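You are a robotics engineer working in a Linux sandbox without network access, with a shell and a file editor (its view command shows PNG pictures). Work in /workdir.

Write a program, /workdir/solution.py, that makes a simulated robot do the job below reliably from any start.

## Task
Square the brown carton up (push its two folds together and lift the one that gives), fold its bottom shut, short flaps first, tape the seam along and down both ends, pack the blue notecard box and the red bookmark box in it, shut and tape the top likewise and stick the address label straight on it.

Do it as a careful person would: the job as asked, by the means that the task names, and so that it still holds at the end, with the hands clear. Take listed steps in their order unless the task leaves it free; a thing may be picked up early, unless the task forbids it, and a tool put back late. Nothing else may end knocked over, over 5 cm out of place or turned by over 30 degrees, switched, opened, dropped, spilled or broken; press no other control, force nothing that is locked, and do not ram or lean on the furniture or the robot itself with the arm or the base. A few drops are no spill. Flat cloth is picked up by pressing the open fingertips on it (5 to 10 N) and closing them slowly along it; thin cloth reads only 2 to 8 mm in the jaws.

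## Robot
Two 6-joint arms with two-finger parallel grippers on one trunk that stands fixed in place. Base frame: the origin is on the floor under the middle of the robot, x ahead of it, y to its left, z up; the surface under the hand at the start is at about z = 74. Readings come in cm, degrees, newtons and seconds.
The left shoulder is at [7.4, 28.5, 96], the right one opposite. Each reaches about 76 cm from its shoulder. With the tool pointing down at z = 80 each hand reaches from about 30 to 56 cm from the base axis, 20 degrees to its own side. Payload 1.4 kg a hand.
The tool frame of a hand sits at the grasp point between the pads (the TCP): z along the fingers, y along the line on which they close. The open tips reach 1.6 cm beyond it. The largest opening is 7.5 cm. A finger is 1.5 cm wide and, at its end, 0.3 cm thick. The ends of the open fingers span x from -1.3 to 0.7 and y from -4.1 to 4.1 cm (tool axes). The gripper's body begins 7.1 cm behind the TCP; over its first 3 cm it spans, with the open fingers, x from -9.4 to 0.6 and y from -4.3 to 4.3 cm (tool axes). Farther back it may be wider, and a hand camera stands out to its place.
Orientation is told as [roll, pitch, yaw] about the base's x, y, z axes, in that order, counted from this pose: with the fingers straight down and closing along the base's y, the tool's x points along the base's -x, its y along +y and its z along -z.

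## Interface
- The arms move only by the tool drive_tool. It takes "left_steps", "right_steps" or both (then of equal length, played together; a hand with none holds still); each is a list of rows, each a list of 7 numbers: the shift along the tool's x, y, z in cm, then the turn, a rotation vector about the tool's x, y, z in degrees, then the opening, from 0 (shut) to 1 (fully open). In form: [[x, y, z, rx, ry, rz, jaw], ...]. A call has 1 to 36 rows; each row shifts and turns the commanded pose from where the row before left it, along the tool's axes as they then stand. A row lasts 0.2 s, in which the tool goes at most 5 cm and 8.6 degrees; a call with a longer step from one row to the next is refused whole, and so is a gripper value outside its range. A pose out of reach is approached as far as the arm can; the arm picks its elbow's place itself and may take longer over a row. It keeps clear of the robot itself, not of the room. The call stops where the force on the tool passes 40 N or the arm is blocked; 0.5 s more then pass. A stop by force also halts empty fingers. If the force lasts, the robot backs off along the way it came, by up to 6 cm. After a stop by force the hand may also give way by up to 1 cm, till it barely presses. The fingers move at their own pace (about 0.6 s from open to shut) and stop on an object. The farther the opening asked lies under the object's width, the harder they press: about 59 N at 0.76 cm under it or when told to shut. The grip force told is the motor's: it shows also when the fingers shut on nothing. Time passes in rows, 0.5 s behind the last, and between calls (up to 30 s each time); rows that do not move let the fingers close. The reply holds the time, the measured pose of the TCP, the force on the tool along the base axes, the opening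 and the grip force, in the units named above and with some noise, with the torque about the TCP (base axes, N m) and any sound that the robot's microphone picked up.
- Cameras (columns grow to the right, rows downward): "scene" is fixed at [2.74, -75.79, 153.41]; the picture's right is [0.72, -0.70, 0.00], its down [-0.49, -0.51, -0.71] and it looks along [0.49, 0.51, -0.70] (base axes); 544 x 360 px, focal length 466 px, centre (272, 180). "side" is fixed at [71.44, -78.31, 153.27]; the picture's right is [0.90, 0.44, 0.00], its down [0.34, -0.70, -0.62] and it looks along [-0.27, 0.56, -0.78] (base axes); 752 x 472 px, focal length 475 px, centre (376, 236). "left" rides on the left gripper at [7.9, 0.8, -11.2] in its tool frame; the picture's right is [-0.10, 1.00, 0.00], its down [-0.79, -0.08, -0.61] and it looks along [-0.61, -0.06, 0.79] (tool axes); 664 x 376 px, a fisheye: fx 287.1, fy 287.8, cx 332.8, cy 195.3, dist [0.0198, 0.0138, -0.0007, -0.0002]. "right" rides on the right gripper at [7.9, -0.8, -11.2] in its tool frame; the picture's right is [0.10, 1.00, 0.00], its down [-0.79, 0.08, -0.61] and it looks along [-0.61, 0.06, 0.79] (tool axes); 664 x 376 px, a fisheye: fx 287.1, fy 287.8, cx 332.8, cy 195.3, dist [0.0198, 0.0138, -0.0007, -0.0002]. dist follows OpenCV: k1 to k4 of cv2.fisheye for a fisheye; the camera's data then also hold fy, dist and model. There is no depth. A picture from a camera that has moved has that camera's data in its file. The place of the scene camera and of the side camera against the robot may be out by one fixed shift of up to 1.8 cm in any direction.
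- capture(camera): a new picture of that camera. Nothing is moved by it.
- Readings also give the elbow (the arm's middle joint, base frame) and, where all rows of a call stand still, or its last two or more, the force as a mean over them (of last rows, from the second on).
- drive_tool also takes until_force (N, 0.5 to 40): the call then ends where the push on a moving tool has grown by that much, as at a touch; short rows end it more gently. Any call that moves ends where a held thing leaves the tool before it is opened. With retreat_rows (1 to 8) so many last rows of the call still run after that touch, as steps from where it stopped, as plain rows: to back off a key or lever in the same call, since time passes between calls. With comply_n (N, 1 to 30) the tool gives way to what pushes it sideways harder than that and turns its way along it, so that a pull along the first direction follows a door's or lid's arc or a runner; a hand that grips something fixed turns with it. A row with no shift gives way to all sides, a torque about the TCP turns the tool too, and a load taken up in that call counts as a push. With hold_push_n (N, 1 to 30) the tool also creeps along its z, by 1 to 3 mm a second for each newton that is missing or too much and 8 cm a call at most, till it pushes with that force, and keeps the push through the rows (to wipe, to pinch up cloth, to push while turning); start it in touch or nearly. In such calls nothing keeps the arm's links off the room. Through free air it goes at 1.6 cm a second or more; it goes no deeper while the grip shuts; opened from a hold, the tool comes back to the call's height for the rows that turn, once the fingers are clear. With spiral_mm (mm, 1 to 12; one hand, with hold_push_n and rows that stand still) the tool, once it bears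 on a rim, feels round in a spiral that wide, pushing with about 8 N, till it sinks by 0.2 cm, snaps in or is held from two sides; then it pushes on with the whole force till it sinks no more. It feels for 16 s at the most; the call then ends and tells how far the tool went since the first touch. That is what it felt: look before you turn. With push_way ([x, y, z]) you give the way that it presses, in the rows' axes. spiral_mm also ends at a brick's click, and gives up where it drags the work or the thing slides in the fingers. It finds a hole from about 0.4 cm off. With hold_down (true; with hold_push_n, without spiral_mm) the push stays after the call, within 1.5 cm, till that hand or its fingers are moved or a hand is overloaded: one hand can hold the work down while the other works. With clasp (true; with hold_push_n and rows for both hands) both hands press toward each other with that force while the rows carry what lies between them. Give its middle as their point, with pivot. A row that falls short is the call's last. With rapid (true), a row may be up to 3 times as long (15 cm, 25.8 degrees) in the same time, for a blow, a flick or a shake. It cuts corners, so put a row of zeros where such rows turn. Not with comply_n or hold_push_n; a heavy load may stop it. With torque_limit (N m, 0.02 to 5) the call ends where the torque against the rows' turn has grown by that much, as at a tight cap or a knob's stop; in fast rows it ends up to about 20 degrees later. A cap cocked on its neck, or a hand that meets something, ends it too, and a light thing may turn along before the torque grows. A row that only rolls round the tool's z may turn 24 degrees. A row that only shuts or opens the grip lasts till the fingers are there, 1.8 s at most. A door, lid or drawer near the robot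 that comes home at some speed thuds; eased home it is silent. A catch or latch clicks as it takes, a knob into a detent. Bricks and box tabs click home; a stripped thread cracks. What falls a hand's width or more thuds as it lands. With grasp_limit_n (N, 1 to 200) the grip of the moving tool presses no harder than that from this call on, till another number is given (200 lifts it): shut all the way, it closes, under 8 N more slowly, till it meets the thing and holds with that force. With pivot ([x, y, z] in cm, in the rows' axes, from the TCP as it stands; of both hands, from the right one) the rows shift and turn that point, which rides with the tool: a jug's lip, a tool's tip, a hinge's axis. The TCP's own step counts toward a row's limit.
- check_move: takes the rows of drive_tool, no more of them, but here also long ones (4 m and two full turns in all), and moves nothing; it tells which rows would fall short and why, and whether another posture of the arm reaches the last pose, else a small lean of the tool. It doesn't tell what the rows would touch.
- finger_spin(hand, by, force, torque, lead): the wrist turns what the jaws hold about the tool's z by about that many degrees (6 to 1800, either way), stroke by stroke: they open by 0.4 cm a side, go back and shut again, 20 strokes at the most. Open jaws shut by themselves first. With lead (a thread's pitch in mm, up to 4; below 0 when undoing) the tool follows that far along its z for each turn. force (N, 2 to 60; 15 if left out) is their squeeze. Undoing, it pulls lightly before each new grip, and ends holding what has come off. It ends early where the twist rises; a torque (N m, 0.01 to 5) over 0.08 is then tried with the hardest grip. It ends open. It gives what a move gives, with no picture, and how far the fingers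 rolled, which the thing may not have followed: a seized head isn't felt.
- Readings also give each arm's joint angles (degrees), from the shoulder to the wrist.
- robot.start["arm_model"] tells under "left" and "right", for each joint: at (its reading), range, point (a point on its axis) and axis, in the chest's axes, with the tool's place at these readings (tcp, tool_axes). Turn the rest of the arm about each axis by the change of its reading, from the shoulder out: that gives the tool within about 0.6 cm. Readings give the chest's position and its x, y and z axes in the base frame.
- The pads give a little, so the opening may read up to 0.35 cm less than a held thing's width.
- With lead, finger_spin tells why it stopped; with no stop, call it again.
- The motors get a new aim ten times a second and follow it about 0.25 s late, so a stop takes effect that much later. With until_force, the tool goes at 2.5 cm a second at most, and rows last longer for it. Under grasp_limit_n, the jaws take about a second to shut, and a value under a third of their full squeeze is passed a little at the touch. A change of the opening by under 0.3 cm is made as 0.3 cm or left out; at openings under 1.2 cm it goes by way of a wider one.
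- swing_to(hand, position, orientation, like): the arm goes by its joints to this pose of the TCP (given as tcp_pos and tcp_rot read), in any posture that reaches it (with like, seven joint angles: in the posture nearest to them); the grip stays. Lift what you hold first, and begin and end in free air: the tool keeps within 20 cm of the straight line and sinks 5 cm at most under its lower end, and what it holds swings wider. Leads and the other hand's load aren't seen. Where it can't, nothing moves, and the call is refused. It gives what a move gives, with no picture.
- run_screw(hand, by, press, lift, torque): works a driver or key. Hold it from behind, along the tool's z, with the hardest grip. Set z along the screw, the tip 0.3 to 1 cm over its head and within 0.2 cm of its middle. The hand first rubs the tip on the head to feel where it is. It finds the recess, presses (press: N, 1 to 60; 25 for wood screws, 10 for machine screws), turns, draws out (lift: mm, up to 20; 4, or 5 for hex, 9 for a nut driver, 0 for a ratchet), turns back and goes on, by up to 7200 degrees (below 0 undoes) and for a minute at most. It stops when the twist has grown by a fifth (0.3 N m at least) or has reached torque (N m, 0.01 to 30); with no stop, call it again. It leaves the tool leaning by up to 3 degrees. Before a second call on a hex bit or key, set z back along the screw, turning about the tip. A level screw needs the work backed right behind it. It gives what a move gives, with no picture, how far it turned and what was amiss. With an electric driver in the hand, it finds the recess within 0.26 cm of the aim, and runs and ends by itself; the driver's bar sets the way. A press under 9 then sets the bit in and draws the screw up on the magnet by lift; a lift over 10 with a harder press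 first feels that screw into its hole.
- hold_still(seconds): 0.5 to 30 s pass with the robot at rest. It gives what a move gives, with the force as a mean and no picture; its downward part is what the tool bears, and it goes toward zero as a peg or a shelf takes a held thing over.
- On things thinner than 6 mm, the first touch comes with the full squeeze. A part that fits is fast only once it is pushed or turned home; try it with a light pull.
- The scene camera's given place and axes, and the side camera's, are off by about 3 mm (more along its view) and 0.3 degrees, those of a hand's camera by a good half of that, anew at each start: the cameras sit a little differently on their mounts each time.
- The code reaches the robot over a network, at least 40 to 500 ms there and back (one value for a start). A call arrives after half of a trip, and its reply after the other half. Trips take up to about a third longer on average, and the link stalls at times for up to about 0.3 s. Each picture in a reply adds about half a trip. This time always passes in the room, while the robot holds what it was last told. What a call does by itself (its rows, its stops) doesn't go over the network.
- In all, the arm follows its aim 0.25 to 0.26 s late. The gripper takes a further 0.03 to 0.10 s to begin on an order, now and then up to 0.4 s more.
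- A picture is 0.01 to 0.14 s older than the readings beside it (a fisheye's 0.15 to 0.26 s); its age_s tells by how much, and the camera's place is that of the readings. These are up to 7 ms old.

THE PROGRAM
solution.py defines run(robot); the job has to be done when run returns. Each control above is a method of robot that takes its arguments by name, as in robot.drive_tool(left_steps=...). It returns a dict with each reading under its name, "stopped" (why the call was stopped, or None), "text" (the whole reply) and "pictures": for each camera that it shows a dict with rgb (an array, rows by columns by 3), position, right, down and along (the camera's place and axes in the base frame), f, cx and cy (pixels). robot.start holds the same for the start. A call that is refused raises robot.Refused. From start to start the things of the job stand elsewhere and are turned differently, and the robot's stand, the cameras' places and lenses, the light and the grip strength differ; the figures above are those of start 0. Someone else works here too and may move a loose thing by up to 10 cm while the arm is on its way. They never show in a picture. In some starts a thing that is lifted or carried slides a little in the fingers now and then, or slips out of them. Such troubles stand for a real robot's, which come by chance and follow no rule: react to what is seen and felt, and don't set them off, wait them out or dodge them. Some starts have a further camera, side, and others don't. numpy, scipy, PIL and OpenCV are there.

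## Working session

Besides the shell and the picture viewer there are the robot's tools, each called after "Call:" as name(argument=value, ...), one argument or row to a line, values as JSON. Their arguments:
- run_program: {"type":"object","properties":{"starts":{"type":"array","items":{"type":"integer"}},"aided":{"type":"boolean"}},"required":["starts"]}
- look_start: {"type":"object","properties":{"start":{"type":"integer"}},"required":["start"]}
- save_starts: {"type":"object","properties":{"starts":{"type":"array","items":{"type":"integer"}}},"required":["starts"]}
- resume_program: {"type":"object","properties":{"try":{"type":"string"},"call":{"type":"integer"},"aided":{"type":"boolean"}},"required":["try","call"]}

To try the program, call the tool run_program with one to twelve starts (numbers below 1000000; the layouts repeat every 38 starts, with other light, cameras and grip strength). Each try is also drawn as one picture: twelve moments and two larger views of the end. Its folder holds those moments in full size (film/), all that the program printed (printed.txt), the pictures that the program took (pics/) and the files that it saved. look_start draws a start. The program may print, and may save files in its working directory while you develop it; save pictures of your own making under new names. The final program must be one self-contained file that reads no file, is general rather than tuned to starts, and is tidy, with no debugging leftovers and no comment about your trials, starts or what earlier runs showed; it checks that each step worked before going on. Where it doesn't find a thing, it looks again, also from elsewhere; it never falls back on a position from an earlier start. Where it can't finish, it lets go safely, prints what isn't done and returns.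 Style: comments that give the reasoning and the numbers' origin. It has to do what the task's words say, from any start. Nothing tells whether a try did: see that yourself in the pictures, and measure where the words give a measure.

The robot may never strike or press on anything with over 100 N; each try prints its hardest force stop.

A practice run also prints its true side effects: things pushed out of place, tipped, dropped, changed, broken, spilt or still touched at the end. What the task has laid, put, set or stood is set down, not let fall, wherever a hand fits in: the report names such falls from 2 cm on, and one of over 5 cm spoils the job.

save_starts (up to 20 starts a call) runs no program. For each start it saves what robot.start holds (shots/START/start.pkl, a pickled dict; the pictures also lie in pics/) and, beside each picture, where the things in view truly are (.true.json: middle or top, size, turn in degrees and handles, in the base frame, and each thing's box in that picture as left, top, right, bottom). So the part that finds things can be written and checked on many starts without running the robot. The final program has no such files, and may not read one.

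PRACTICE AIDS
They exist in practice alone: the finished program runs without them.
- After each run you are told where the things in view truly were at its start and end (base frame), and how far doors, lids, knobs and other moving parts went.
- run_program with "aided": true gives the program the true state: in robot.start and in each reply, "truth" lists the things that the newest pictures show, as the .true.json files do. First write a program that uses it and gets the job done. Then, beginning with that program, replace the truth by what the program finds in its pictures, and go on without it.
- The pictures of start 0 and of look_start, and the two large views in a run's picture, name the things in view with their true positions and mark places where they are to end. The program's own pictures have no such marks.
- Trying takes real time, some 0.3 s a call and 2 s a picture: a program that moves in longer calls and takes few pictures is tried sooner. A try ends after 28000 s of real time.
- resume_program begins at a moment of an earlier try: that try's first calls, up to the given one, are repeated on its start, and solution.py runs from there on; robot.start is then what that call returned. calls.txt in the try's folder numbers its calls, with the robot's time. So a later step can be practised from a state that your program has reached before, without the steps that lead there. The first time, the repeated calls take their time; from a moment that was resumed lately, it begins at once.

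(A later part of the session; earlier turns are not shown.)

View /workdir/v/a1.png

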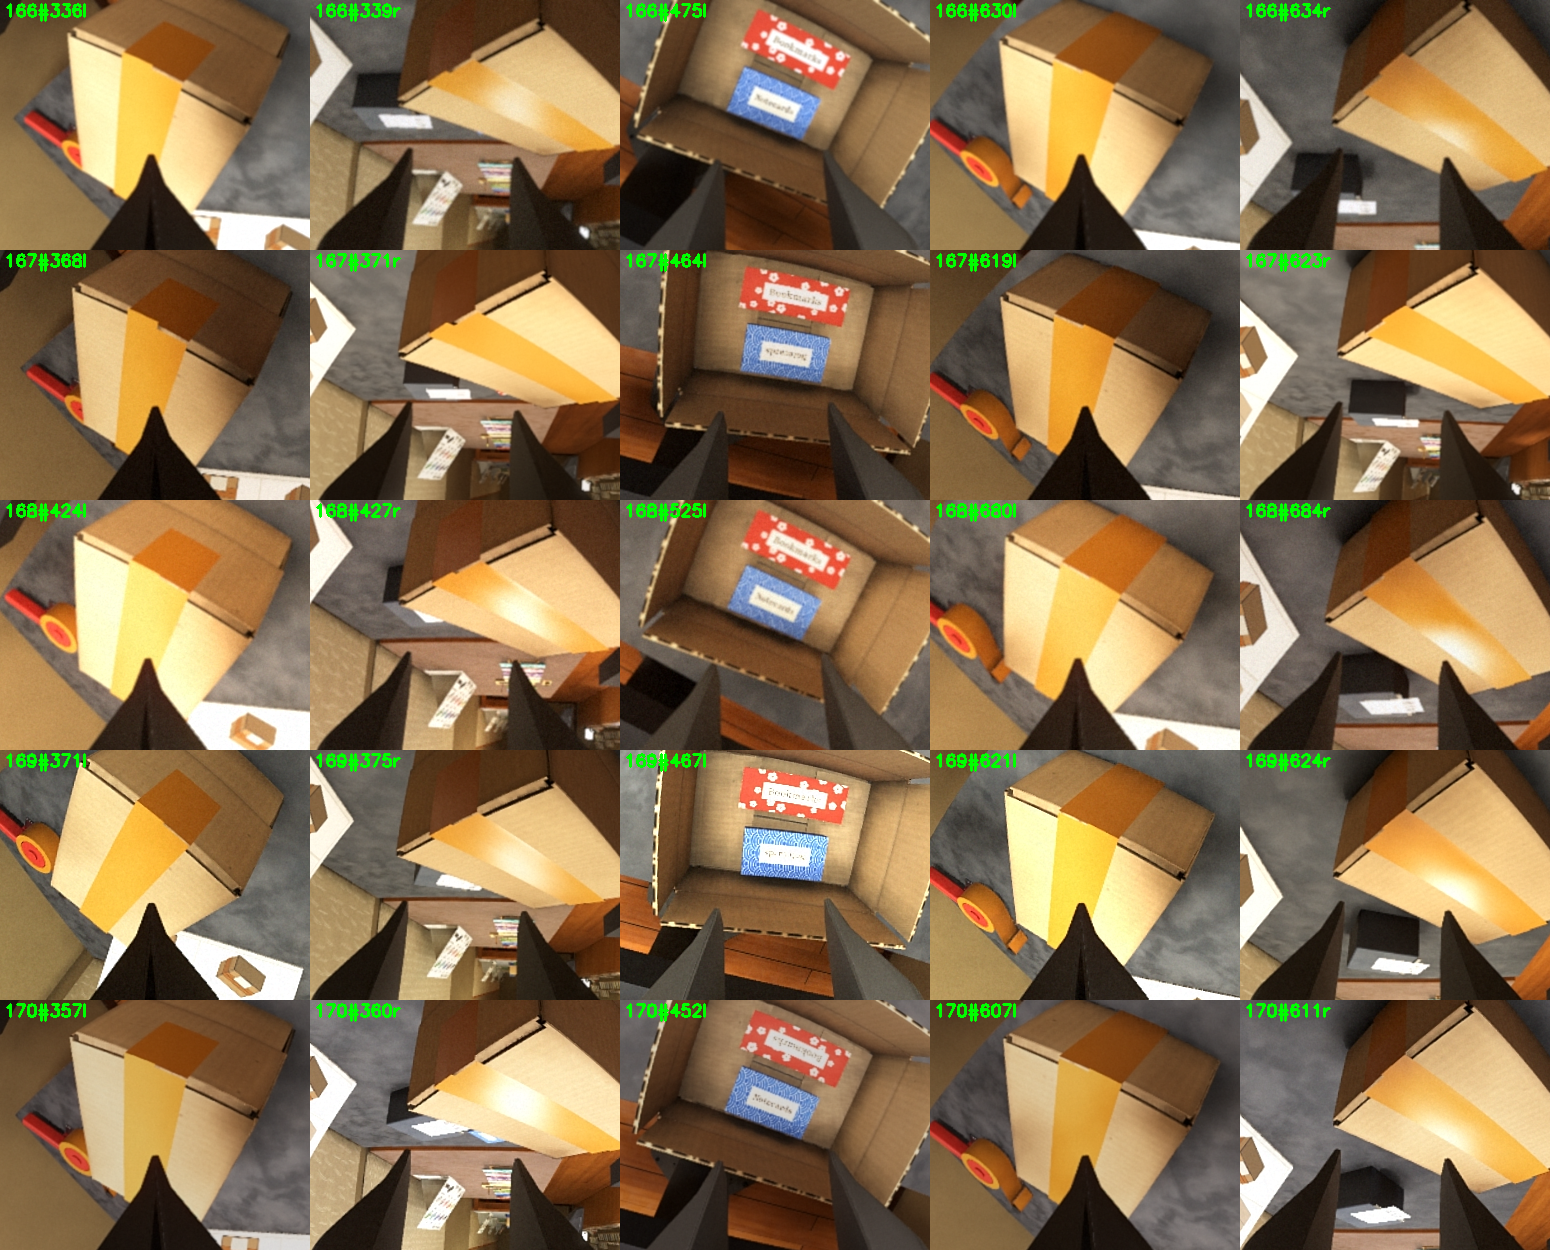

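View /workdir/v/a2.png

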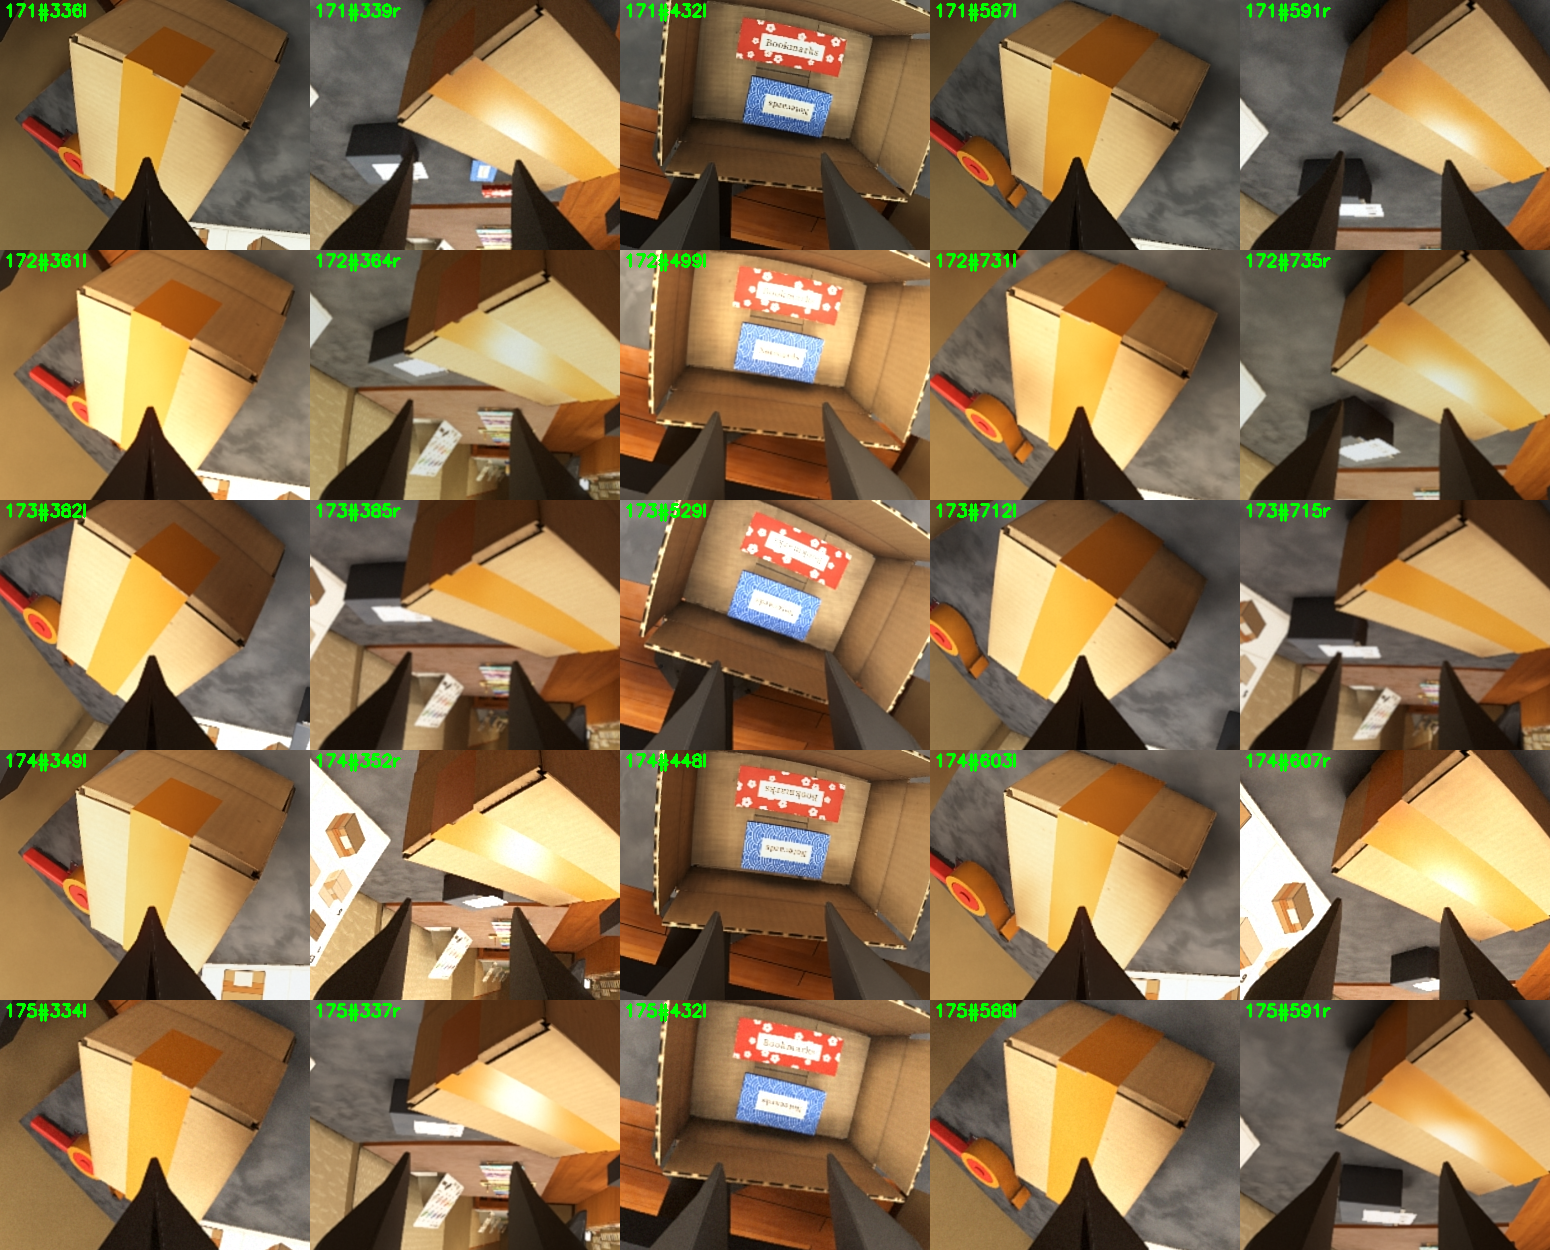

